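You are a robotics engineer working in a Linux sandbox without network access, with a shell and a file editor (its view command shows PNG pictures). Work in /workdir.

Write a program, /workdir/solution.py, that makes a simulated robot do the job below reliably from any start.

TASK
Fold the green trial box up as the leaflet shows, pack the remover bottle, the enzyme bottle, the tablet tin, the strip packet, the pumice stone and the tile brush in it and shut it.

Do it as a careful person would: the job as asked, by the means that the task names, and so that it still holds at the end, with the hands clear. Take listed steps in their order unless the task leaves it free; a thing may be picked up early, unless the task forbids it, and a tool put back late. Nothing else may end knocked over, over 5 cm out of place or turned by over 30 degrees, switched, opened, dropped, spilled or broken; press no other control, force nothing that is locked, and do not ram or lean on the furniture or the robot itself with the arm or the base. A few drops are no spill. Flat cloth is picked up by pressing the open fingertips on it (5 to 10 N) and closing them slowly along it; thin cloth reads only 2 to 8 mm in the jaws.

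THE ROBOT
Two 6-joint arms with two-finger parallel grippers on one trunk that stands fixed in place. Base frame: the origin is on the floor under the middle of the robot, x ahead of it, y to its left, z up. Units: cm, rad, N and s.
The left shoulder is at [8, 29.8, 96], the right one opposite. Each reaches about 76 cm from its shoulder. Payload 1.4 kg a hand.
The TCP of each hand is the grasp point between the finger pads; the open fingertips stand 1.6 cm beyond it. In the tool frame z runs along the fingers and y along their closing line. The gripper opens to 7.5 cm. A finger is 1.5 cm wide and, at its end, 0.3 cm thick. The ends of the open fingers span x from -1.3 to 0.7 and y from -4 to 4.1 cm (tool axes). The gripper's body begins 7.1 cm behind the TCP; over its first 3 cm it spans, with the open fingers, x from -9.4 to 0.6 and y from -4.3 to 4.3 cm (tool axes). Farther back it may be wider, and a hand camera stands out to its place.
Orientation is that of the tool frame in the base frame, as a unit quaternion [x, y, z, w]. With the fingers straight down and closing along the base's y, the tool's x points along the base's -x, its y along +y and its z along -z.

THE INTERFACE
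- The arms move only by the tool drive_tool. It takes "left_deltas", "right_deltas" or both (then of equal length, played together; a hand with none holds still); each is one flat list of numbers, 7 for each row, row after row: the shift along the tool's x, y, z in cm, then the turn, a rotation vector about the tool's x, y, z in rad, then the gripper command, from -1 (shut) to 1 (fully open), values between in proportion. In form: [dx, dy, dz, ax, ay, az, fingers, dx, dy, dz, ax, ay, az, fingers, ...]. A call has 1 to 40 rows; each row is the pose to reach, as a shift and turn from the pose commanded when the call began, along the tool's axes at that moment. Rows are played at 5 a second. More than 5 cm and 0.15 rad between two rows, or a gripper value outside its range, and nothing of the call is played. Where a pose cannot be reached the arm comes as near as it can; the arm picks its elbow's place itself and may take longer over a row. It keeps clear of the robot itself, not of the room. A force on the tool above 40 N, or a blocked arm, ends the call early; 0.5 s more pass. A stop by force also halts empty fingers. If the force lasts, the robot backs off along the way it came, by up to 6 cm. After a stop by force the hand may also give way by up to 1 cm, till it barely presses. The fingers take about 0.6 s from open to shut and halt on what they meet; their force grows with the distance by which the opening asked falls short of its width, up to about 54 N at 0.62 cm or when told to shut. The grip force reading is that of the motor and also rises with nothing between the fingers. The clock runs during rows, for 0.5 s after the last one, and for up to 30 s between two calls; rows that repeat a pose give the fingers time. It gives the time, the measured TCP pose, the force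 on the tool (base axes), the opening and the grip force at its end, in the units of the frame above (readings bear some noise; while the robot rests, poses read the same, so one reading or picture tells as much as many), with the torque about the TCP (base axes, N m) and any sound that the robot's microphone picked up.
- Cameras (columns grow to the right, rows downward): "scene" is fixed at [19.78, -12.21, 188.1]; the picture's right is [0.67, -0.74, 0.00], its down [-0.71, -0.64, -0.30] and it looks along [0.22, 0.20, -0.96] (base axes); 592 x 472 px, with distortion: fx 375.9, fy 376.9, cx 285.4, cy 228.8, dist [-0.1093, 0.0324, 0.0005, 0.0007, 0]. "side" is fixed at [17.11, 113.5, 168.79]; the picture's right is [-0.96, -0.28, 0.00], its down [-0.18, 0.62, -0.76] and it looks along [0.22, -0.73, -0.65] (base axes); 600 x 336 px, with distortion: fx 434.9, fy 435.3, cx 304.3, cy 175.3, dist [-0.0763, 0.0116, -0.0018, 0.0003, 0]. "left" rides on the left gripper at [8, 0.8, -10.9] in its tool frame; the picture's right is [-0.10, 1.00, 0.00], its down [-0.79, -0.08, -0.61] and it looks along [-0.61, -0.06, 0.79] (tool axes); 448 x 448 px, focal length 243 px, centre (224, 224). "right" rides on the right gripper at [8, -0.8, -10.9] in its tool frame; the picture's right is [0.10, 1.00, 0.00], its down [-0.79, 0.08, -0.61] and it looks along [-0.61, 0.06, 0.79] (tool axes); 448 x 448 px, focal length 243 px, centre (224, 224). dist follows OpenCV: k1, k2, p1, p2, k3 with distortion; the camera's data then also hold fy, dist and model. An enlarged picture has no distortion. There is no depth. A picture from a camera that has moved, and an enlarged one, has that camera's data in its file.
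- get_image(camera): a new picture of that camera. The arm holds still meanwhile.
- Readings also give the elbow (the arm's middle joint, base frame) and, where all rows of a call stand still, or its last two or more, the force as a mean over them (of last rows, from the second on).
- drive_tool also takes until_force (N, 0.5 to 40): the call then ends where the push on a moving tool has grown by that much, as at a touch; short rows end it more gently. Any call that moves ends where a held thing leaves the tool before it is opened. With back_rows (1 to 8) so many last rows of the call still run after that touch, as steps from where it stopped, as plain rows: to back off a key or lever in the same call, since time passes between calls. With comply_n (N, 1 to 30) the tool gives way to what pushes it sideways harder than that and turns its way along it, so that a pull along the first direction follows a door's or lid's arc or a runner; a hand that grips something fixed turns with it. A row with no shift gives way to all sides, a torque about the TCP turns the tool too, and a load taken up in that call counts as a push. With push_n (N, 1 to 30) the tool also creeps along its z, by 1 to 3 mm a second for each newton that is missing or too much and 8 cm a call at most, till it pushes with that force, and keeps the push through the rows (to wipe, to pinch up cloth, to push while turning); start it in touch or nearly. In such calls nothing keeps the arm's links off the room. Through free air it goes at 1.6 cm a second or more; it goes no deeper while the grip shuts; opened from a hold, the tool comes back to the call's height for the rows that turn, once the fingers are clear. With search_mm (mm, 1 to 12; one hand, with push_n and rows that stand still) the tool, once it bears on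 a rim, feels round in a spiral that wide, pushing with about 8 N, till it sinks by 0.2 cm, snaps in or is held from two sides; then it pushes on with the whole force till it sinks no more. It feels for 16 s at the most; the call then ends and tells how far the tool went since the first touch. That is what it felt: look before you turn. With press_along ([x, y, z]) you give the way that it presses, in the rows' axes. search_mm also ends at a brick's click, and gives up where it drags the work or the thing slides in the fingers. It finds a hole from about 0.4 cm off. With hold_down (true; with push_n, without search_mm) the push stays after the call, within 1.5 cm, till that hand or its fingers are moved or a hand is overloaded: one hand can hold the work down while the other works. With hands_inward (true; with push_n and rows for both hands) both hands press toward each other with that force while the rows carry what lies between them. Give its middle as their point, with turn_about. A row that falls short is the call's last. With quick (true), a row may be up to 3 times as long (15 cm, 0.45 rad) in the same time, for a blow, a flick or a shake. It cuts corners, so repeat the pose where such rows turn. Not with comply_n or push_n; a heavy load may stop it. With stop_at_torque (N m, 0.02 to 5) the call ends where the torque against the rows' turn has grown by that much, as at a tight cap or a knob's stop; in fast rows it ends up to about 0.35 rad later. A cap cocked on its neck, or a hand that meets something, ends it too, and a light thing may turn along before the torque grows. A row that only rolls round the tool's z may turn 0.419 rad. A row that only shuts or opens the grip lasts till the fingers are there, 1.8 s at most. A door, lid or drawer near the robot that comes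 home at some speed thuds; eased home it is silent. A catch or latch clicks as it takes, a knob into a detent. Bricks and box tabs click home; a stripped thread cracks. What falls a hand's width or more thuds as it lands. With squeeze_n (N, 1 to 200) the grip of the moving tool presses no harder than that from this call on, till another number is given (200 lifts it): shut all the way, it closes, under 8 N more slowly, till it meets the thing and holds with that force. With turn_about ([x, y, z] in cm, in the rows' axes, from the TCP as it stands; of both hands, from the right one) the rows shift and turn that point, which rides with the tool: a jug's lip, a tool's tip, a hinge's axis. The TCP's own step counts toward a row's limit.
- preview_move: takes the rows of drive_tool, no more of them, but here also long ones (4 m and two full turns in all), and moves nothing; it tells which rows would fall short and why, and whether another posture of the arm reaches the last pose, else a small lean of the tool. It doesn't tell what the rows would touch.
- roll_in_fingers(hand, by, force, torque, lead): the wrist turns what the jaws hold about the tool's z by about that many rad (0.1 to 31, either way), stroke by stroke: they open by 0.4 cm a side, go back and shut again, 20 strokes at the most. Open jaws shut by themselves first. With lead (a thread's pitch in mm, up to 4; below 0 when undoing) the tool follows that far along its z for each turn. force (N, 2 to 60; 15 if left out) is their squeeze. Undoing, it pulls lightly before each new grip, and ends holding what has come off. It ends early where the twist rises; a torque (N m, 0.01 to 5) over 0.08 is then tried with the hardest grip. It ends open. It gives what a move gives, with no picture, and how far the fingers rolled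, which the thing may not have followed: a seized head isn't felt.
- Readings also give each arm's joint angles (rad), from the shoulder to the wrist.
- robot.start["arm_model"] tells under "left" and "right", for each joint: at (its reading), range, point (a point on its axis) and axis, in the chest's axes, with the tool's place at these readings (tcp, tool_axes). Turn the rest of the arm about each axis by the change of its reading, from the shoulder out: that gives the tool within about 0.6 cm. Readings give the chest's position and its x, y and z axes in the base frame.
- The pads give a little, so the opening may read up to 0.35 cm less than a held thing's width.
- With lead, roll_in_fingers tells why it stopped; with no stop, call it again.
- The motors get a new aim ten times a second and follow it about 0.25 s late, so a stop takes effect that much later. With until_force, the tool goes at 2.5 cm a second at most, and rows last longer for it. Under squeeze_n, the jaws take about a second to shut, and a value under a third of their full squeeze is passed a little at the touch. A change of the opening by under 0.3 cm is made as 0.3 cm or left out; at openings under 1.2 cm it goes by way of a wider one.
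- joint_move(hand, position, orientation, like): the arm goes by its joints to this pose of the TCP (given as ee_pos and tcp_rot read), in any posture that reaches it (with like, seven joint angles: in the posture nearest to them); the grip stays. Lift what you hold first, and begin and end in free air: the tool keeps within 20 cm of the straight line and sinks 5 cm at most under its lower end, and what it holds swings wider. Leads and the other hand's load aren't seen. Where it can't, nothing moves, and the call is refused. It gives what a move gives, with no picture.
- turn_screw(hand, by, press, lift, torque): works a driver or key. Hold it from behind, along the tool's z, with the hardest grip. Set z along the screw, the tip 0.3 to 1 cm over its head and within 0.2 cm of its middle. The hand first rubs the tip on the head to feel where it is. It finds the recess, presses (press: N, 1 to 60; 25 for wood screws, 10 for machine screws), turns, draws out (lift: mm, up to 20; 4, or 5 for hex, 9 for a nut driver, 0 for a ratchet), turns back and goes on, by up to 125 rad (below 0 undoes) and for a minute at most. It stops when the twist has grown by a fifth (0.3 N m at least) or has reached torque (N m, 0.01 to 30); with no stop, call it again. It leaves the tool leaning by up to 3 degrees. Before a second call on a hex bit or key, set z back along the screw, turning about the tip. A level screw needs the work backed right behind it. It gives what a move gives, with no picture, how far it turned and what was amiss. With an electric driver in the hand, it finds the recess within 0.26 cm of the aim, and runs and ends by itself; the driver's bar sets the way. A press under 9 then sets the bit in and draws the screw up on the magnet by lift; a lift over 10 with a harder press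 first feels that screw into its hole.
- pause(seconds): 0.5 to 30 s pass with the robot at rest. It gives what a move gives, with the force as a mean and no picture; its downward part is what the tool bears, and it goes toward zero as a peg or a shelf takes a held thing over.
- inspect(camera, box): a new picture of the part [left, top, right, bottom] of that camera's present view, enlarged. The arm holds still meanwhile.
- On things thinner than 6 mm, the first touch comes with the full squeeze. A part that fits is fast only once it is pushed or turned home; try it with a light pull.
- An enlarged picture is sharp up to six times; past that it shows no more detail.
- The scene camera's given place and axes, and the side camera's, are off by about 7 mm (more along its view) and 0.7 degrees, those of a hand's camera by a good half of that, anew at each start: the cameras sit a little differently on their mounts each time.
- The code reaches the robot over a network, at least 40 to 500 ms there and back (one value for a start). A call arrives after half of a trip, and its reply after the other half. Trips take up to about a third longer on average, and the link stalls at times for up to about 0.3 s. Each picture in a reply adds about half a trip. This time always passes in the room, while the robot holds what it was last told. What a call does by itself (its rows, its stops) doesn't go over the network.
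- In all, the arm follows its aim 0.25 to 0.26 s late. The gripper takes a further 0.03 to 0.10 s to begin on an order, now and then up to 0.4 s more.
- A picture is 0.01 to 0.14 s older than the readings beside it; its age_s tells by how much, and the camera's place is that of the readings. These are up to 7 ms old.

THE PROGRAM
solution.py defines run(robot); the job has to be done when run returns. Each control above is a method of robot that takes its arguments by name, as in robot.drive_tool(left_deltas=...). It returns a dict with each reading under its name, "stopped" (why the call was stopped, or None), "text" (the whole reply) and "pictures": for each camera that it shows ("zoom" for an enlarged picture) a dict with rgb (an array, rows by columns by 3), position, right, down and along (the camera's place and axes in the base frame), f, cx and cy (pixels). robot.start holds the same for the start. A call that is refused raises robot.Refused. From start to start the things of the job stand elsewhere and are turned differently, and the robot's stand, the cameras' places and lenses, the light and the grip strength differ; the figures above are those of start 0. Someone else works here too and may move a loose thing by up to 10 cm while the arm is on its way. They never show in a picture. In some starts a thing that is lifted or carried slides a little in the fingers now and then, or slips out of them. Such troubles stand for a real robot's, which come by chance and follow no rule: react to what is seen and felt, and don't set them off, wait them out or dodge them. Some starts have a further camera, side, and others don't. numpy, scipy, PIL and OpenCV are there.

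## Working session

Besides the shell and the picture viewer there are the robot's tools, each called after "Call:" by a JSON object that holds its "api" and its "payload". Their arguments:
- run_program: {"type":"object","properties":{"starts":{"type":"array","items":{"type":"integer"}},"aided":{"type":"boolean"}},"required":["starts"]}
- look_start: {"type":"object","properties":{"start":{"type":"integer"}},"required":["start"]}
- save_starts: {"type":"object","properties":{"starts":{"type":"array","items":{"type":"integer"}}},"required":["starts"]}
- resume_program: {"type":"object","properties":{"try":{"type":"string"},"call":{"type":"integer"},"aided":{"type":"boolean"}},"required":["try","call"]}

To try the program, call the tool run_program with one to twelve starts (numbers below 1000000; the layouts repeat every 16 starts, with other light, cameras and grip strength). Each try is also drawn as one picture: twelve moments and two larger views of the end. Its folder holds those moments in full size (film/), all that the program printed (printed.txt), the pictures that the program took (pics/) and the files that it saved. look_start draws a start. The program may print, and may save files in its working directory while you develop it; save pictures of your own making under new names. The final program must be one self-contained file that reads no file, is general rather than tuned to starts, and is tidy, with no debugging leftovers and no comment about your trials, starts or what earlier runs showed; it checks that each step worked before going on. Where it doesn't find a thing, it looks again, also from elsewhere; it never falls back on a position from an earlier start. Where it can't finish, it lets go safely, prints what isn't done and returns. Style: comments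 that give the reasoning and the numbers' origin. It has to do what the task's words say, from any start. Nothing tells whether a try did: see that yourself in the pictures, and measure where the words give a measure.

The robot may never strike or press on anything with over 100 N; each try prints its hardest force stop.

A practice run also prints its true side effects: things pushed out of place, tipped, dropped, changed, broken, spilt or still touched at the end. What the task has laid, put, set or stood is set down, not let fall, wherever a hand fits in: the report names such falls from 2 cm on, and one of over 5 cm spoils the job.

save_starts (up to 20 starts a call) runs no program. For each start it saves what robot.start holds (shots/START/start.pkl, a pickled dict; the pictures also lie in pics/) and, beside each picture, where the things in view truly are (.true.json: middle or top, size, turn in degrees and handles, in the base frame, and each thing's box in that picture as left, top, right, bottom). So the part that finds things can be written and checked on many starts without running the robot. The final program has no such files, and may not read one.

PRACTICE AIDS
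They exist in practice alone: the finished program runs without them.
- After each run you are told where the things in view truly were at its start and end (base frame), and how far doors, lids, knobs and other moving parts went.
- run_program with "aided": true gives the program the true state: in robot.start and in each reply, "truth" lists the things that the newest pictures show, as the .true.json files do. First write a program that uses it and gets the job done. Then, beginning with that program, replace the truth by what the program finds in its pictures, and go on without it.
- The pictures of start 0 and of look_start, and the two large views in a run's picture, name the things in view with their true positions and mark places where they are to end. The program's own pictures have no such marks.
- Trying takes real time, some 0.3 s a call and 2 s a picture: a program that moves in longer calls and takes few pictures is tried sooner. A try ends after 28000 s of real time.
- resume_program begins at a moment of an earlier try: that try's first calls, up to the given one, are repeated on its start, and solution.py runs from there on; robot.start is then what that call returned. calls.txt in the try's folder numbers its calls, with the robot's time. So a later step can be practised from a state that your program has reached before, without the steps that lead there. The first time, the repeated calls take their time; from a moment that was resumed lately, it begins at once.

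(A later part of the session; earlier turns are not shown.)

```bash
cd /workdir && cat rig.py
```

```text
from vis import *

NO_FORCE = np.zeros(6)
PARK = np.array([-0.8, 0.1, 1.6, 1.3, 1.57, 0.0])


Body = namedtuple("Body", "centres aimed radii slack")
Choice = namedtuple("Choice", "result score margin swept")
NO_CHOICE = Choice(None, -99, -99, None)
ARM_GAP = 1.2
BALL = np.array([5.5 * unit(d) for d in product((-1, 0, 1), repeat=3) if any(d)])


def mutual_gap(a, b):
    return (np.minimum(cdist(a.centres, b.centres), cdist(a.aimed, b.aimed)) - a.radii[:, None] - b.radii).min()


class Hand(Arm):
    def __init__(self, name, start):
        super().__init__(start["arm_model"][name], np.array(start["chest position"]))
        self.name = name
        self.side = 1 if name == "left" else -1
        self.lag_middle = np.array([0, -2, -3, 1, 0, 0]) / 1000
        self.lag_half = np.array([5.5, 27, 16, 11, 13, 13]) / 1000
        self.backlash = np.array([3, 1, 0.5, 1, 2, 1.5]) / 1000
        self.way = np.zeros(6)
        self.q = np.array(start[name + "_joint angles"])[JOINTS]
        self.goal, self.sent = self.q.copy(), self.q.copy()
        self.opening = self.width = start[name + "_width"]
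        self.force, self.felt = NO_FORCE, np.zeros(3)
        self.set_error(np.zeros(18))
        eye, axes = pose_of(start["pictures"][name])
        R = Rotation.from_quat(start[name + "_tcp_rot"]).as_matrix()
        self.mount = R.T @ (eye - start[name + "_ee_pos"]), R.T @ axes
        self.load, self.astray = None, False

    def set_error(self, x):
        self.error = np.array(x)
        self.base_turn, self.camera_turn = rotmat(x[6:9]), rotmat(x[15:18])
        self.base_shift = self.points[0] - self.base_turn @ self.points[0] + x[9:12]

    def true_chain(self, q):
        p, R, points, axes = self.chain(q + self.error[:6])
        B = self.base_turn
        return B @ p + self.base_shift, B @ R, points @ B.T + self.base_shift, axes @ B.T

    def pose(self, q):
        return self.true_chain(q)[:2]

    def ik(self, p, R):
        q = self.inverse(self.base_turn.T @ (p - self.base_shift), self.base_turn.T @ R)
        return None if q is None else q - self.error[:6]

    def links_now(self):
        return self.q - self.way * self.backlash

    def now(self):
        return self.pose(self.links_now())

    def camera(self, q):
        p, R = self.pose(q)
        return p + R @ (self.mount[0] + self.error[12:15]), R @ self.mount[1] @ self.camera_turn

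    def push(self, q, load):
        """How far the joints' aims must lie beyond q for the tool to exert this force (N) and moment about the TCP (N cm)."""
        if not load.any():
            return 0.0
        p, _, points, axes = self.true_chain(q)
        return (cross(axes, p - points) @ load[:3] + axes @ load[3:]) / 100 / STIFFNESS

    def hardness(self, q):
        """Upright stiffness at the TCP (N/cm): the higher, the more the joints' friction upsets a light touch."""
        p, _, points, axes = self.true_chain(q)
        J = cross(axes, p - points).T
        return np.linalg.inv(J / (100 * STIFFNESS) @ J.T)[2, 2]

    def body(self, q, width, force=NO_FORCE):
        """The arm's spheres where they truly are, and where the controller takes its aim to be."""
        aim = q + self.push(q, force)
        chain = self.chain(aim)
        (centres, radii), (aimed, _) = spheres(self.true_chain(q), width), spheres(chain, width)
        stretch = np.abs(self.links[1:3]).sum() - np.linalg.norm(cross(chain[2][3] - chain[2][1], chain[3][1]))
        stops = min(np.minimum(a - self.limits[:, 0], self.limits[:, 1] - a).min() for a in (q, aim)) - 0.03
        return Body(centres, aimed, radii, min(20 * stops, 2 * stretch - 0.5, plate_gap(aimed, radii) - 0.9, plate_gap(centres, radii) + 0.3))

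    def body_now(self):
        return self.body(self.goal, self.opening, self.force)

    def solids(self, whole=True):
        """Convex solids that enclose the fingers and the rest of the hand, and those for the links."""
        p, R, points, _ = self.true_chain(self.links_now())
        half = self.width / 2
        finger = np.array([(x, half + y, z) for xs, ys, z in (((-1.2, 1), (-0.3, 0.6), 1.9), ((-6.5, 1), (-0.3, 2.2), -3), ((-9, 1), (-0.3, 3), -7)) for x in xs for y in ys])
        parts = [finger, finger * [1, -1, 1], list(product((-9.8, 1.2), (-7, 7), (-5, -9)))]
        if whole:
            parts += [list(product((-8.6, 0), (-4.2, 4.2), (-9, -20))), list(product((0, 11), (-2.2, 2.2), (-8.5, -14)))]
        return [np.array(part) @ R.T + p for part in parts] + [np.vstack([a + BALL, b + BALL]) for a, b in zip(points[:4], points[1:5]) if whole]


class Frame:
    """Axes that lie on the table."""

    def __init__(self, x=0.0, y=0.0, yaw=0.0):
        self.place(x, y, yaw)

    def place(self, x, y, yaw):
        self.p, self.yaw, self.R = np.array([x, y, TABLE]), yaw, turn(UP, yaw)

    def at(self, *place):
        return self.p + self.R @ np.array(place, float)

    def local(self, points):
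        return (points - self.p) @ self.R


def apart(a, b):
    """How far (cm) two places of the box lie apart at its walls."""
    return np.linalg.norm(a.p - b.p) + 15 * abs(wrap(a.yaw - b.yaw))


def panel_cloud(outline, spacing=0.9):
    polygon = np.array(outline, np.float32)
    lo, hi = polygon.min(0), polygon.max(0)
    grid = [(u, v) for u in np.linspace(lo[0], hi[0], int((hi[0] - lo[0]) / spacing) + 2)
            for v in np.linspace(lo[1], hi[1], int((hi[1] - lo[1]) / spacing) + 2)]
    return np.array([(u, v, 0) for u, v in grid if cv2.pointPolygonTest(polygon, (float(u), float(v)), True) > -0.2])


PANEL_CLOUDS = {name: panel_cloud(panel[3]) for name, panel in PANELS.items()}


class Box(Frame):
    def __init__(self, x, y, yaw, angles={}):
        super().__init__(x, y, yaw)
        self.angles = dict(angles)

    def seen_from(self, view):
        return view.R.T @ self.R, view.R.T @ (self.p - view.p)

    def plates(self):
        """The panels' corners in the box frame."""
        return [corners @ R.T + t for corners, (R, t) in zip(CORNERS, panel_poses(self.angles).values())]

    def cloud(self, names=PANELS):
        poses = panel_poses(self.angles)
        return np.vstack([PANEL_CLOUDS[n] @ poses[n][0].T + poses[n][1] for n in names]) @ self.R.T + self.p


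class To:
    """A waypoint: where a point of the tool is to be, the tool's orientation, its opening and the force it exerts."""

    def __init__(self, hand, place, R, point, width, force, rows):
        self.hand, self.place, self.R, self.point = hand, place, R, point
        self.width, self.force, self.rows = width, np.r_[force, cross(R @ point, force)], rows

    def joints(self):
        return self.hand.ik(self.place - self.R @ self.point, self.R)


def leaning(azimuth, tilt, spin):
    """Tool orientation with the hand leaning tilt degrees toward azimuth; spin 0 puts the camera on that side too."""
    return turn(UP, rad(azimuth)) @ turn(V, rad(tilt)) @ turn(UP, rad(spin)) @ frame(-UP, -V)


def tip_corners(width):
    return np.array([(x, s * (width / 2 + t), TIP) for x in (-0.85, 0.65) for t in (0, 0.3) for s in (1, -1)])


def lowest(R, width):
    """The fingertip's corner that is nearest the table, in the tool frame."""
    C = tip_corners(width)
    return C[np.argmin(C @ R[2])]


class Finger:
    """A point of a hand, steered in a frame on the table."""

    def __init__(self, hand, frame, R, width=0.0, point=None):
        self.hand, self.frame, self.R, self.width = hand, frame, R, width
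        self.point = lowest(R, width) if point is None else np.array(point, float)
        self.level, self.trim = 0.0, np.zeros(3)

    def to(self, place, force=(0, 0, 0), rows=1, R=None, width=None, point=None):
        F = self.frame
        return To(self.hand, F.at(*(place + self.trim)) + self.level * UP, F.R @ (self.R if R is None else R),
                  self.point if point is None else np.array(point, float), self.width if width is None else width,
                  F.R @ np.array(force, float), rows)

    def where(self, point=None):
        p, R = self.hand.now()
        return self.frame.local(p + R @ (self.point if point is None else point)) - self.level * UP


class Cloud:
    def __init__(self, *parts):
        self.tree = cKDTree(np.vstack([*parts, [0, 0, -1000]]))

    def gap(self, centres, radii):
        return (self.tree.query(centres, distance_upper_bound=12)[0] - radii).min()


def subdivided(rows):
    """The rows with others put between them, so that no step passes the drive's limits of 5 cm and 0.15 rad."""
    fine = {hand: [(hand.sent, hand.opening, hand.goal, hand.way, hand.force)] for hand in rows}
    for step in zip(*rows.values()):
        parts = 1
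        for hand, row in zip(rows, step):
            (p0, R0), (p1, R1) = hand.chain(fine[hand][-1][0])[:2], hand.chain(row[0])[:2]
            parts = max(parts, int(max(np.linalg.norm(p1 - p0) / 4.6, np.linalg.norm(rotvec(R0.T @ R1)) / 0.14)) + 1)
        for hand, row in zip(rows, step):
            last = fine[hand][-1]
            fine[hand] += [tuple(a + (b - a) * i / parts for a, b in zip(last, row)) for i in range(1, parts + 1)]
    return {hand: r[1:] for hand, r in fine.items()}


class Rig:
    def __init__(self, robot):
        self.robot = robot
        self.hands = {h: Hand(h, robot.start) for h in HANDS}
        self.left, self.right = self.hands["left"], self.hands["right"]
        self.left.other, self.right.other = self.right, self.left
        self.fixed = {c: View(p) for c, p in robot.start["pictures"].items() if c not in HANDS}
        self.box, self.holder, self.edge, self.clicks = None, None, None, 0
        self.obstacles, self.items, self.wood = {}, {}, {}

    def read(self, reply):
        self.reply = reply
        self.clicks += str(reply.get("heard")).count("click")
        for h, hand in self.hands.items():
            hand.q = np.array(reply[h + "_joint angles"])[JOINTS]
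            hand.width = reply[h + "_width"]
            hand.felt = np.array(reply.get(h + "_mean force", reply[h + "_wrist_force"]))

    def pause(self, seconds):
        self.read(self.robot.pause(seconds=seconds))

    def play(self, paths, rest=2, dither=0, period=1, **options):
        """paths: hand -> rows of (joint angles, opening, force)."""
        count = max(map(len, paths.values())) + rest
        rows = {}
        for hand, path in paths.items():
            last, way, rows[hand] = hand.links_now(), hand.way, []
            for k, (q, width, force) in enumerate(path + [path[-1]] * (count - len(path))):
                way = np.clip(way + (q - last) / 0.002, -1, 1)
                shake = dither * (-1) ** (k // period) * (k < count - 1) * np.array([1, 1, -1, 1, 1, 1])
                sent = q + hand.lag_middle + (shake if dither else way) * hand.lag_half + way * hand.backlash + hand.push(q, force)
                rows[hand].append((np.clip(sent, hand.limits[:, 0] + 0.005, hand.limits[:, 1] - 0.005), width, q, way, force))
                last = q
        while rows[hand]:
            rows = self.send(subdivided(rows), options)

    def send(self, rows, options):
        """Play as many of the rows as one call takes; returns those that are left."""
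        deltas = {}
        for hand, r in rows.items():
            p0, R0 = hand.chain(hand.sent)[:2]
            flat = []
            for row in r[:40]:
                p, R = hand.chain(row[0])[:2]
                flat += [*(R0.T @ (p - p0)), *rotvec(R0.T @ R), np.clip(row[1] / 3.75 - 1, -1, 1)]
            deltas[hand.name + "_deltas"] = [float(x) for x in flat]
        reply = self.robot.drive_tool(**deltas, **options)
        self.read(reply)
        stopped, row = reply["stopped"], re.search(r"row (\d+)", reply["stopped"] or "")
        played = int(row[1]) if row else 40
        for hand, r in rows.items():
            hand.sent, hand.opening, hand.goal, hand.way, hand.force = r[:played][-1]
        left = {hand: r[played:] for hand, r in rows.items()}
        short = [f"{k}: {v}" for k, v in reply.items() if "out of reach" in k]
        if stopped or short:
            log("STOP", stopped, short, [(h.name, h.felt, round(mutual_gap(h.body_now(), h.other.body_now()), 1), round(h.body_now().slack, 1)) for h in self.hands.values()])
        if stopped:
            # A stop sets the commanded poses of both hands to the measured ones.
            count = max(map(len, left.values())) + 1
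            for hand in self.hands.values():
                rest = [(hand.sent, hand.opening, hand.goal, hand.way, hand.force)] + left.get(hand, [])
                left[hand] = rest + rest[-1:] * (count - len(rest))
                hand.sent, hand.goal, hand.force, hand.astray = hand.q.copy(), hand.q.copy(), NO_FORCE, True
            # Card that gives way between the fingers is taken for a thing that has dropped out of them.
            if "left the tool" not in stopped or any(hand.load is not None for hand in rows):
                raise Trouble(stopped)
        for hand in rows:
            hand.astray |= any(line.startswith(hand.name) for line in short)
        if any(float(cm) > 1.5 for line in short for cm in re.findall(r"short by ([\d.]+) cm", line)):
            raise Trouble("a pose was out of reach")
        return left

    def line(self, hand, waypoints, speed):
        (p, R), width, force, point, rows = hand.pose(hand.goal), hand.opening, hand.force, waypoints[0].point, []
        place = p + R @ point
        for w in waypoints:
            spin = rotvec(R.T @ w.R)
            n = max(w.rows, int(np.ceil(max(np.linalg.norm(w.place - place), 12 * np.linalg.norm(spin)) / (speed / 5) - 1e-6)))
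            for t in np.arange(1, n + 1) / n:
                r = R @ rotmat(t * spin)
                q = hand.ik(place + t * (w.place - place) - r @ (point + t * (w.point - point)), r)
                if q is None or (q < hand.limits[:, 0] - 0.05).any() or (q > hand.limits[:, 1] + 0.05).any():
                    raise Trouble(f"the {hand.name} arm can't reach {np.round(w.place, 1)}")
                rows.append((q, width + t * (w.width - width), force + t * (w.force - force)))
            place, R, width, force, point = w.place, w.R, w.width, w.force, w.point
        return rows

    def move(self, *waypoints, speed=8.0, **options):
        """Straight lines through the waypoints of one or both hands; speed in cm/s."""
        ways = {}
        for w in waypoints:
            ways.setdefault(w.hand, []).append(w)
        self.play({hand: self.line(hand, w, speed) for hand, w in ways.items()}, **options)

    def swing(self, routes, width):
        """Move in joint space through free air; routes: hand -> joint angles to pass through."""
        paths = {}
        for hand, stops in routes.items():
            path, last = paths.setdefault(hand, []), hand.goal
            for q in stops:
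                n = int(np.max(np.abs(q - last) / [.09, .09, .1, .13, .13, .135])) + 1
                steps = np.arange(1, n + 1) / n
                if q is stops[-1]:
                    steps = 1 - (1 - np.arange(1, n + 4) / (n + 3)) ** 1.5
                path += [(last + t * (q - last), width, NO_FORCE) for t in steps]
                last = q
        self.play(paths, rest=2)

    def surroundings(self):
        return Cloud(*self.obstacles.values(), *([self.box.cloud()] if self.box else []))

    def travel(self, hand, q, width=None):
        """Swing to q by the first of several routes that keeps clear of everything."""
        width = hand.opening if width is None else width
        wide = max(width, hand.opening)
        cloud, other = self.surroundings(), hand.other.body_now()

        def gaps(q):
            centres, _, radii, slack = body = hand.body(q, wide)
            if hand.load is not None:
                p, R = hand.pose(q)
                centres, radii = np.vstack([centres, hand.load @ R.T + p]), np.r_[radii, [1.0] * len(hand.load)]
            return np.array([cloud.gap(centres, radii), (centres[:, 2] - radii).min() - TABLE, mutual_gap(body, other) - 1, slack + 1.5])

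        ends = [(end, np.minimum(gaps(end) - 0.3, 2.0)) for end in (hand.goal, q)]

        def shortfall(stops, enough):
            worst = 0.0
            for a, b in zip([hand.goal] + stops, stops):
                for t in np.linspace(0, 1, int(np.abs(b - a).max() / 0.05) + 2)[1:]:
                    at = a + t * (b - a)
                    need = np.minimum(*(least + 5 * np.abs(at - end).max() for end, least in ends))
                    worst = max(worst, (np.minimum(need, 2.0) - gaps(at)).max())
                    if worst > enough:
                        return worst
            return worst

        def lifted(q, height, back):
            p, R = hand.pose(q)
            above = hand.ik(p + height * UP - back * R[:, 2], R)
            return [] if above is None else [np.clip(above, hand.limits[:, 0] + 0.06, hand.limits[:, 1] - 0.06)]

        def routes():
            yield []
            rng = np.random.default_rng(0)
            high = (hand.goal + q) / 2 * [1, 0, 0, 0, 0.5, 1] + [0, 0.05, 1.5, 1.0, 0.785, 0]
            for middle in [[], [high]] + [[high + rng.normal(0, [.4, .2, .3, .4, .3, .3])] for _ in range(25)]:
                for height, back in ((3, 3), (8, 0), (2, 8), (15, 0)):
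                    yield lifted(hand.goal, height, back) + middle + lifted(q, height, back)

        best = 1e9, None
        for via in routes():
            best = min(best, (shortfall(via + [q], best[0]), via + [q]), key=lambda b: b[0])
            if best[0] <= 0:
                break
        log("   travel", hand.name, q, "vias", len(best[1]) - 1, "short", round(best[0], 1))
        if best[0] > 2.0:
            raise Trouble(f"the {hand.name} arm has no free way")
        self.swing({hand: best[1]}, width)
        if (hand.astray or np.abs(hand.q - q).max() > 0.06) and hand.body_now().slack > 1:
            self.realign(hand)

    def realign(self, hand):
        """Rows count from the commanded pose, which a stop leaves unknown: a joint move sets it anew."""
        p, R = hand.chain(hand.sent)[:2]
        self.read(self.robot.joint_move(hand=hand.name, position=p.tolist(), orientation=Rotation.from_matrix(R).as_quat().tolist(),
                                        like=np.insert(hand.sent, 2, 0).tolist()))
        log("realign", 1000 * (hand.q - hand.goal))
        hand.astray = False

    def go(self, waypoint):
        q = waypoint.joints()
        if q is None or waypoint.hand.body(q, waypoint.width).slack < -1:
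            raise Trouble(f"the {waypoint.hand.name} arm can't reach {np.round(waypoint.place, 1)}")
        other = waypoint.hand.other
        if not (self.holder and self.holder.hand is other) and mutual_gap(waypoint.hand.body(q, waypoint.width), other.body_now()) < 6:
            self.park(other)
        self.travel(waypoint.hand, q, waypoint.width)

    def park(self, hand):
        if np.abs(hand.goal - PARK).max() > 0.05:
            self.travel(hand, PARK)

    def back_off(self):
        """After trouble: stop pushing, let go of the card, and draw both hands back along their fingers."""
        hands = sorted(self.hands.values(), key=lambda hand: bool(self.holder) and self.holder.hand is hand)
        self.holder = None
        for hand in hands:
            (p, R), hand.goal, hand.load = hand.now(), hand.links_now(), None
            here = To(hand, p, R, np.zeros(3), max(hand.opening, min(hand.width + 2, 7.5)), np.zeros(3), 4)
            for way in (UP - 6 * R[:, 2], 6 * UP, 2 * UP - 2 * R[:, 2]) if np.abs(hand.goal - PARK).max() > 0.2 else ():
                with suppress(Trouble):
                    self.move(here, To(hand, p + way, R, np.zeros(3), here.width, np.zeros(3), 1), squeeze_n=200)
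                    break
        for hand in hands + hands[:1]:
            with suppress(Trouble):
                self.park(hand)

    def station(self, x, y, yaw, angles={}):
        """A place for the box, given relative to where the arms really stand."""
        postures = [(hand, hand.inverse(np.array([40, 0, 77]), leaning(180, 0, 0))) for hand in self.hands.values()]
        shift = np.mean([hand.pose(q)[0] - hand.chain(q)[0] for hand, q in postures], 0)
        leaflet = self.obstacles["leaflet"]
        foot = leaflet[np.abs(leaflet[:, 1]) < 15, 0].min(initial=99)
        return Box(min(x + shift[0], foot - 16), y + shift[1], rad(yaw), angles)

    def look(self, camera, box=None):
        reply = self.robot.get_image(camera=camera) if box is None else self.robot.inspect(camera=camera, box=[int(b) for b in box])
        self.clicks += str(reply.get("heard")).count("click")
        view = View(next(iter(reply["pictures"].values())), self.wood.get(camera, WOOD))
        view.camera = camera
        if camera in HANDS:
            view.q = self.hands[camera].links_now()
            view.p, view.R = self.hands[camera].camera(view.q)
        else:
            view.p, view.R = self.fixed[camera].p, self.fixed[camera].R
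        view.hide([np.array(list(product(*zip(*PLATE)))), *(solid for hand in self.hands.values() for solid in hand.solids(hand.name != camera))])
        return view

    def zoom(self, camera, points, margin=10):
        whole = self.fixed[camera]
        px = whole.project(points)
        return self.look(camera, [*np.clip(px.min(0) - margin, 0, whole.size - 60), *np.clip(px.max(0) + margin, 60, whole.size)])


class Site:
    """What a step's hands have to keep clear of: the walls may be touched by the fingers only."""

    def __init__(self, obstacles, walls=(), other=None):
        self.obstacles, self.walls, self.other = Cloud(*obstacles), Cloud(*walls), other

    def rate(self, cost, result, waypoints):
        """The least room (cm) that these waypoints leave to stops, plate, table and obstacles, and what that is worth."""
        least, bodies = 9.0, []
        for w in waypoints:
            q = w.joints()
            if q is None:
                return NO_CHOICE
            centres, _, radii, slack = body = w.hand.body(q, w.width, w.force)
            least = min(least, slack, (centres[8:, 2] - radii[8:]).min() - TABLE - 0.3)
            if least > -1.5:
                least = min(least, self.obstacles.gap(centres, radii) - 0.5, self.walls.gap(centres[8:], radii[8:]),
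                            mutual_gap(body, self.other) - ARM_GAP if self.other else 9)
            if least <= -1.5:
                return NO_CHOICE
            bodies.append(body)
        swept = Body(*(np.concatenate(part) for part in list(zip(*bodies))[:3]), least)
        return Choice(result, worth(least) - cost, least, swept)

    def rank(self, options):
        """options: (cost, result, waypoints)."""
        return sorted((c for c in (self.rate(*o) for o in options) if c.result is not None), key=lambda c: -c.score)

    def choose(self, options):
        best = NO_CHOICE
        for option in sorted(options, key=lambda o: o[0]):
            if -option[0] <= best.score:
                break
            best = max(best, self.rate(*option), key=lambda c: c.score)
        return best


def chosen(choice, what):
    log("PLAN", what, round(choice.score, 1), round(choice.margin, 1))
    if choice.result is None:
        raise Trouble(f"the hands find no room to {what}")
    return choice.result


def worth(margin):
    return -2 * max(1.5 - margin, 0) - 8 * max(-margin, 0)


def pair(firsts, seconds, cost=lambda a, b: 0):
    """The best two choices, one of each ranked list, that keep clear of each other."""
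    best = NO_CHOICE
    for a in firsts:
        for b in seconds:
            if a.score + b.score <= best.score:
                break
            score = a.score + b.score - cost(a.result, b.result)
            if score > best.score:
                gap = mutual_gap(a.swept, b.swept) - ARM_GAP
                if gap > -1 and score + worth(gap) > best.score:
                    best = Choice((a.result, b.result), score + worth(gap), min(a.margin, b.margin, gap), None)
    return best
```

```bash
cd /workdir && cat calib.py && cat things.py
```

```text
from rig import *

ERROR_PRIOR = np.r_[[0.04] * 6, 0.008, 0.02, 0.008, 1.5, 0.8, 0.8, [0.4] * 3, [0.006] * 3]
MOUNT_PRIOR = np.r_[[0.6] * 3, [0.009] * 3]
EYE, SIGHT = np.array([8, 0, -10.9]), unit([-0.27, 0, 0.96])
LEAFLET_WIDTH = 44
PLAN = np.dstack(np.meshgrid(np.arange(0, 90, 0.5), np.arange(-60, 60, 0.5), [TABLE], indexing="ij"))


def locate(box, views, reach, turns):
    """Move the box to where its shape fits the green in one of these views best; returns how well (1 at best)."""
    score, shift, yaw = max((search(view, (view.card + 1) / 2, view.card * 0 + 1, box.plates(), box.p, box.R, reach, np.radians(turns), 0.5, 2) for view in views),
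                            key=lambda found: found[0])
    box.place(*box.at(*shift)[:2], wrap(box.yaw + yaw))
    return score


def refine(box, views, free, spans):
    """Fit the box's place and the free fold angles; the other folds may have crept by a few degrees."""
    names = [name for name in PANELS if name in free or box.angles.get(name)]

    def state(x):
        p, R, poses = np.r_[x[:2], TABLE], turn(UP, x[2]), panel_poses(dict(zip(names, np.degrees(x[3:]))))
        return [(view.R.T @ R, view.R.T @ (p - view.p), poses) for view in views]
    fit = align(views, state, np.r_[box.p[:2], box.yaw, [rad(box.angles.get(name, 0)) for name in names]],
                np.r_[1, 1, 0.05, [rad(6 if name in free else 2.5) for name in names]], spans)
    box.place(*fit.x[:3])
    box.angles.update({name: angle for name, angle in zip(names, np.degrees(fit.x[3:])) if name in free})
    return fit


def scan(box, views, name):
    """Try a fold at all its angles. Each is scored by the green (cm2) that the box then covers and by the brown cut edge (cm) under the panel's rim."""
    number, expected = list(PANELS).index(name), box.angles.get(name, 0)
    angles = np.arange(-51.0 if "ear" in name else 0.0, 10 if "ear" in name and expected < 0 else 106, 3)
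    scores = -np.abs(angles - expected) / 60
    for view in views:
        card = cv2.resize(np.nan_to_num(view.card), None, fx=0.5, fy=0.5, interpolation=cv2.INTER_AREA)
        area = (2 * np.linalg.norm(box.cloud([name]).mean(0) - view.p) / view.f[0]) ** 2
        for k, angle in enumerate(angles):
            state = *box.seen_from(view), panel_poses({**box.angles, name: angle})
            line = rim(view, *state)
            green = across(view.tint[..., 0], part_of(line, line.panel == number), np.arange(-0.6, 0.9, 0.1))
            ridge = np.nan_to_num(np.minimum(green[:, :-8], green[:, 8:]) - green[:, 4:-4]).max(1, initial=0)
            scores[k] += area * (card * silhouette(view, *state, 0.5)).sum() + np.clip(ridge / 0.2 - 0.3, 0, 1).sum()
    box.angles[name] = angles[scores.argmax()]
    return scores.max() - scores[np.abs(angles - box.angles[name]) > 20].max()


def sees_box(hand, box):
    eye, axes = hand.camera(hand.links_now())
    C = (box.cloud() - eye) @ axes
    return np.mean((np.abs(C[:, 0]) < 0.9 * C[:, 2]) & (np.abs(C[:, 1] + 0.35 * C[:, 2]) < 0.55 * C[:, 2])) > 0.12


def free_hands(rig):
    return [hand for hand in rig.hands.values() if not (rig.holder and rig.holder.hand is hand)]


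def vantage(rig, hands, place, way, distance):
    """Bring a hand's camera to where it sees this place from that distance, looking as nearly as possible along way."""
    def options():
        for hand, azimuth, tilt, spin in product(hands, range(0, 360, 45), (5, 20, 35, 50), range(-135, 181, 45)):
            R = leaning(azimuth, tilt, spin)
            pose = To(hand, place, R, EYE + distance * SIGHT, hand.opening, np.zeros(3), 1)
            yield 4 * np.linalg.norm(R @ SIGHT - unit(way)), pose, [pose]
    padded = [cloud + 1.5 * UP for cloud in (*rig.obstacles.values(), rig.box.cloud())]
    pose = Site(padded, other=rig.holder and rig.holder.hand.body_now()).choose(options()).result
    if pose:
        rig.go(pose)
        return rig.look(pose.hand.name)


def observe(rig, *free):
    """Find where the box is now and how far these folds stand; look again from elsewhere while that stays unclear."""
    box, angles = rig.box, dict(rig.box.angles)
    place = *box.p[:2], box.yaw
    views = [rig.zoom("scene", box.cloud(), 20)] + [rig.look(hand.name) for hand in free_hands(rig) if sees_box(hand, box)]
    for attempt in range(4):
        if attempt == 1:
            views += [rig.zoom("side", box.cloud(), 20)] if "side" in rig.fixed else []
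        elif attempt == 2:
            views += filter(None, [vantage(rig, free_hands(rig), box.cloud(free or PANELS).mean(0), -UP, 30)])
        elif attempt == 3:
            for hand in free_hands(rig):
                rig.park(hand)
            views = [rig.zoom(camera, box.cloud(), 50) for camera in rig.fixed]
        box.place(*place)
        box.angles = dict(angles)
        if refine(box, views, (), (2, 1.2)).share < 0.55:
            box.place(*place)
            locate(box, [view for view in views if view.camera in rig.fixed], 12, range(-36, 37, 3))
            refine(box, views, (), (2, 1.2))
        sure = [scan(box, views, name) for name in free]
        fit = refine(box, views, free, (1.2, 0.7, 0.5))
        log("  observe", attempt, [view.camera for view in views], fit.count, np.array(fit.shares), fit.spread[:2], np.array(sure), box.p[:2] - place[:2], round(np.degrees(box.yaw - place[2]), 1))
        if fit.share > 0.7 - 0.03 * attempt and fit.count > 50 and fit.spread[:2].max() < 0.2 and (attempt > 1 or min(sure[:1], default=9) > 2):
            peek("observed", views, free)
            return apart(box, Frame(*place))
    peek("observed", views, free)
    raise Trouble("the box can't be made out")


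def check_place(rig):
    """Look once more before a hand goes to work: the plan holds only while the box is about where it was."""
    if observe(rig) > 2.5:
        raise Trouble("the box has been moved")


def find_room(view, box):
    """The leaflet, as a cloud of points, and the table's near edge."""
    tint = sample(view.tint, view.project(PLAN))
    green, blue = tint[..., 0], tint[..., 1]
    blank = Cloud(box.cloud()).tree.query(PLAN, distance_upper_bound=2)[0] < 1
    wood, paper = (np.abs(green) < 0.07) & (np.abs(blue + 0.04) < 0.15) | blank & (green > 0.2), (blue > 0.15) & (green < 0.22)
    x, y = PLAN[..., 0], PLAN[..., 1]
    plan, feet = (1.0 * paper - wood).astype(np.float32), []
    for yaw in np.radians(range(-20, 21, 2)):
        u, v, _ = np.moveaxis((PLAN[:41, :121] - PLAN[20, 60]) @ turn(UP, yaw), -1, 0)
        strip = (u > 0) & (u < 4)
        sheet, before, flanks = strip & (np.abs(v) < LEAFLET_WIDTH / 2), (u > -3) & (u < 0) & (np.abs(v) < 26), strip & (np.abs(np.abs(v) - LEAFLET_WIDTH / 2 - 2.5) < 2)
        pattern = sheet / sheet.sum() - 0.6 * before / before.sum() - 0.4 * flanks / flanks.sum()
        score = cv2.filter2D(plan, -1, pattern.astype(np.float32)) * (x > box.p[0] + 12) * (x < 82) * (np.abs(y) < 30)
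        feet.append((score.max(), x.flat[score.argmax()], y.flat[score.argmax()], yaw))
    score, *foot = max(feet)
    foot = Frame(*foot)
    width, length = (a.ravel() for a in np.meshgrid(np.arange(-22, 23.0), np.arange(0, 32.0)))
    leaflet = np.column_stack([length * np.sin(rad(32)), width, length * np.cos(rad(32))]) @ foot.R.T + foot.p
    share = np.cumsum((wood | (green > 0.35)).mean(1))
    rows = np.arange(16, 72)
    return score, leaflet, x[rows[np.argmax(share[rows + 6] - 2 * share[rows] + share[rows - 6])], 0]


def card_cast(views):
    """The table's colour in a camera, which has a cast of its own, from that of the card."""
    return WOOD + np.median(np.concatenate([view.tint[view.card > 0.9] for view in views]), 0) - CARD_TINT


def find_blank(rig):
    """Find the flat blank, and correct the fixed cameras' places so that they agree on it."""
    box = Box(42, 0, 0)
    if locate(box, [rig.look(camera) for camera in rig.fixed], 24, range(-180, 180, 3)) < 0.5:
        raise Trouble("the blank isn't to be seen")
    views, poses = [rig.zoom(camera, box.cloud(), 15) for camera in rig.fixed], panel_poses({})
    for view in views:
        view.card[silhouette(view, *box.seen_from(view), poses) == 0] = np.nan
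        if np.sum(view.card > 0.9) > 2000:
            rig.wood[view.camera] = card_cast([view])
    views = [rig.zoom(camera, box.cloud(), 15) for camera in rig.fixed]

    def cameras(x):
        return [(view.p + error[:3], view.R @ rotmat(error[3:])) for view, error in zip(views, x[3:].reshape(-1, 6))]

    def state(x):
        return [(R.T @ turn(UP, x[2]), R.T @ (np.r_[x[:2], TABLE] - p), poses) for p, R in cameras(x)]
    fit = align(views, state, np.r_[box.p[:2], box.yaw, np.zeros(6 * len(views))], np.r_[3, 3, 0.1, np.tile(MOUNT_PRIOR, len(views))], (4, 4, 2.5, 1.5, 0.8, 0.5))
    log("blank", fit.x[:2], np.degrees(fit.x[2]).round(1), fit.count, np.array(fit.shares))
    if fit.share < 0.6:
        raise Trouble("the blank's outline can't be made out")
    for view, (p, R) in zip(views, cameras(fit.x)):
        rig.fixed[view.camera].p, rig.fixed[view.camera].R = p, R
    rig.box = Box(*fit.x[:3])


def survey_poses(rig, hand, count):
    """Postures from which the hand's camera sees the blank, as unlike each other as can be."""
    box, rng, options = rig.box, np.random.default_rng(1), []
    site = Site([*rig.obstacles.values(), box.cloud()], other=hand.other.body_now())
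    for _ in range(3000):
        p = box.at(rng.uniform(-14, 14), rng.uniform(-15, 15) + 6 * hand.side, rng.uniform(9, 18))
        spin = rng.uniform(0, 2 * np.pi)
        R = frame([rng.uniform(-0.4, 0.7), rng.uniform(-0.7, 0.7), -1], [np.cos(spin), np.sin(spin), 0])
        eye, sight = p + R @ EYE, R @ SIGHT
        if sight[2] < -0.5 and np.linalg.norm(eye + sight * (TABLE - eye[2]) / sight[2] - box.at(0, 5, 0)) < 16:
            pose = To(hand, p, R, np.zeros(3), 7.5, np.zeros(3), 1)
            if site.rate(0, pose, [pose]).margin > 3 and pose.joints()[2] > 0.7:
                options.append(pose.joints())
        if len(options) == 50:
            break
    poses = [min(options, key=lambda q: np.abs(q - [0.6, 0.4, 1.8, 0.8, 1.57, 0]).sum())]
    while len(poses) < count:
        poses.append(max(options, key=lambda q: min(np.linalg.norm((q - c) * [2, 2, 2, 1.5, 2, 0.7]) for c in poses)))
    return poses


def calibrate(hand, shots, box, spans):
    poses = panel_poses(box.angles)

    def state(x):
        hand.set_error(x)
        return [(R.T @ box.R, R.T @ (box.p - p), poses) for p, R in (hand.camera(view.q) for view in shots)]
    fit = align(shots, state, np.zeros(18), ERROR_PRIOR, spans, hand.error)
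    hand.set_error(fit.x)
    return fit


def survey(rig, hand):
    """Fit the arm's errors to pictures of the blank that its camera takes from a dozen postures."""
    for _ in range(3):
        hand.set_error(np.zeros(18))
        rig.wood.pop(hand.name, None)
        poses, shots = survey_poses(rig, hand, 12), []
        while poses:
            rig.travel(hand, poses.pop(int(np.argmin([np.abs(q - hand.goal).max() for q in poses]))), 7.5)
            shots.append(rig.look(hand.name))
            calibrate(hand, shots, rig.box, (4, 4, 3, 2, 1, 0.6) if len(shots) < 4 else (2.5, 1.2, 0.6))
        fit = calibrate(hand, shots, rig.box, (0.6, 0.4))
        rig.wood[hand.name] = card_cast(shots)
        log("CAL", hand.name, round(fit.share, 2), np.array(fit.shares), hand.error * np.r_[[1000] * 9, [1] * 6, [1000] * 3])
        rig.park(hand)
        if observe(rig) < 0.7 and fit.share > 0.8:
            return
    raise Trouble(f"the {hand.name} arm's camera doesn't agree with the blank")


def get_bearings(rig):
    rig.swing({hand: [np.r_[hand.goal[0], PARK[1:]], PARK] for hand in rig.hands.values()}, 7.5)
    find_blank(rig)
    rooms = [find_room(rig.look(camera), rig.box) for camera in rig.fixed]
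    _, rig.obstacles["leaflet"], rig.edge = max(rooms, key=lambda room: room[0])
    log("room", [(round(room[0], 2), room[1][22, :2], room[2]) for room in rooms])
from calib import *

TINTS = dict(wood=(0, 0), shade=(-0.04, -0.22), cut=(-0.12, -0.45), card=CARD_TINT, pale=(0.09, 0.28), green=(0.85, 0.66),
             yellow=(-0.16, -1.2), orange=(-0.28, -0.8), red=(-0.85, -0.5), rust=(-0.27, -0.15), purple=(-0.42, 0.36), blue=(0.75, 1.3))


def brick(u0, u1, width, z0, z1):
    return np.array(list(product((u0, u1), (-width / 2, width / 2), (z0, z1))))


def block(size):
    return np.stack(np.meshgrid(*(np.linspace(-a / 2, a / 2, int(a) + 2) for a in size)), -1).reshape(-1, 3) + size[2] / 2 * UP


BOTTLE = [brick(-4.4, 2.6, 4.0, 0.1, 2.2), brick(2.6, 4.4, 1.7, 0.4, 1.9)]
TIN = [np.array([(2.55 * np.cos(a), 2.55 * np.sin(a), z) for a in np.radians(range(0, 360, 20)) for z in (0, 2.3)])]
Kind = namedtuple("Kind", "name size solids colours mark spot across")
KINDS = [Kind("remover bottle", (9.0, 4.2, 2.3), BOTTLE, "pale green card yellow orange", ("yellow orange", 0.03), (-5.9, -2.6), U),
         Kind("enzyme bottle", (9.0, 4.2, 2.3), BOTTLE, "orange yellow red rust purple pale cut", ("orange yellow cut", 0.15), (-0.45, -2.6), U),
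         Kind("tablet tin", (5.2, 5.2, 2.3), TIN, "pale green card", ("green card", 0.12), (5.5, -4.5), U),
         Kind("strip packet", (8.5, 3.4, 2.0), [brick(-4.2, 4.2, 3.3, 0, 2.0)], "purple red rust orange yellow pale", ("purple", 0.35), (-4.3, 5.0), V),
         Kind("pumice stone", (6.5, 3.4, 2.2), [brick(-3.15, 3.15, 3.2, 0.1, 2.1)], "pale", ("pale", 0.8), (5.6, 1.1), V),
         Kind("tile brush", (7.2, 2.8, 2.3), [brick(-3.5, 3.5, 2.7, 0.9, 2.3)], "blue green", ("blue", 0.5), (5.0, 5.4), V)]


def colour_map(view, colours):
    """1 where the nearest of the known tints is one of these, else 0; nan where the view is hidden."""
    if view.nearest is None:
        view.nearest = np.argmin([np.square(view.tint - np.float32(tint)).sum(2) for tint in TINTS.values()], 0)
    return np.isin(view.nearest, [list(TINTS).index(colour) for colour in colours]) + 0 * view.tint[..., 0]


def spot_item(view, kind, near, reach, most=180, allowed=None, on_card=False):
    """The best (score, frame) for this thing within reach (cm) and most (degrees) of a frame, which need not lie on the table."""
    own = colour_map(view, [colour for colour in kind.colours.split() if not (on_card and colour in ("card", "cut"))])
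    mark, middle = colour_map(view, kind.mark[0].split()) / kind.mark[1], kind.size[2] / 2 * UP
    found, turns = copy(near), 0 if kind.solids is TIN else 1
    for reach, yaws, cell in ((reach, np.arange(-most, most + 1, 10), 0.5), (1.2, np.arange(-10, 11, 2.5), 0.2), (0.4, np.arange(-3, 4, 1.0), 0.1)):
        score, shift, yaw = search(view, own, mark, [points - middle for points in kind.solids], found.at(*middle), found.R, reach,
                                   np.unique(turns * np.radians(yaws)), cell, 0.6 if on_card else 1.0, allowed)
        found.p, found.R, found.yaw = found.at(*shift), found.R @ turn(UP, yaw), found.yaw + yaw
    return score, found


def box_surface(box, name):
    """A frame on the inner face of one of the box's panels."""
    turned, shift = panel_poses(box.angles)[name]
    surface = Frame(yaw=box.yaw)
    surface.p, surface.R = box.at(*(turned @ (PANEL_CLOUDS[name].mean(0) + CARD / 2 * UP) + shift)), box.R @ turned
    return surface


def look_round(rig):
    """Views with where to search in them (frame, reach, on the card?): the table's halves, the box, then the table from the hands."""
    box = rig.box

    def bare(view):
        view.hide([rig.obstacles["leaflet"], *(plate @ box.R.T + box.p for plate in box.plates())])
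        return view
    for camera, side in product(rig.fixed, (1, -1)):
        yield bare(rig.zoom(camera, np.array(list(product((14, 80), (-5 * side, 65 * side), [TABLE]))), 0)), Frame(47, 30 * side), 35, False
    for surface in (box_surface(box, "base"), box_surface(box, "lid")):
        for view in filter(None, [vantage(rig, free_hands(rig), surface.p, -surface.R[:, 2], 28)]):
            yield view, surface, 9, True
    for x, y in product((30, 58), (45, 20, -20, -45)):
        for view in filter(None, [vantage(rig, free_hands(rig), np.array([x, y, TABLE]), -UP, 36)]):
            yield bare(view), Frame(x, y), 18, False


def find_items(rig, kinds):
    """Find these things anywhere on the table or the box."""
    missing = list(kinds)
    for kind in kinds:
        rig.items.pop(kind.name, None)
        rig.obstacles.pop(kind.name, None)

    def vacant(points):
        taken = Cloud(*(cloud * [1, 1, 0] for cloud in rig.obstacles.values()))
        return (points[..., 0] > 13) & (taken.tree.query(points * [1, 1, 0], distance_upper_bound=2)[0] > 1)

    for view, near, reach, on_card in look_round(rig):
        for kind in missing[:]:
            score, item = spot_item(view, kind, near, reach, allowed=vacant, on_card=on_card)
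            log("  seen", view.camera, kind.name, round(score, 2), item.p[:2], round(np.degrees(item.yaw)))
            if score > 0.66:
                note_item(rig, kind, item)
                missing.remove(kind)
        if not missing:
            return
    raise Trouble(f"the {missing[0].name} isn't to be found")


def note_item(rig, kind, item):
    rig.items[kind.name], rig.obstacles[kind.name] = item, block(kind.size) @ item.R.T + item.p
```

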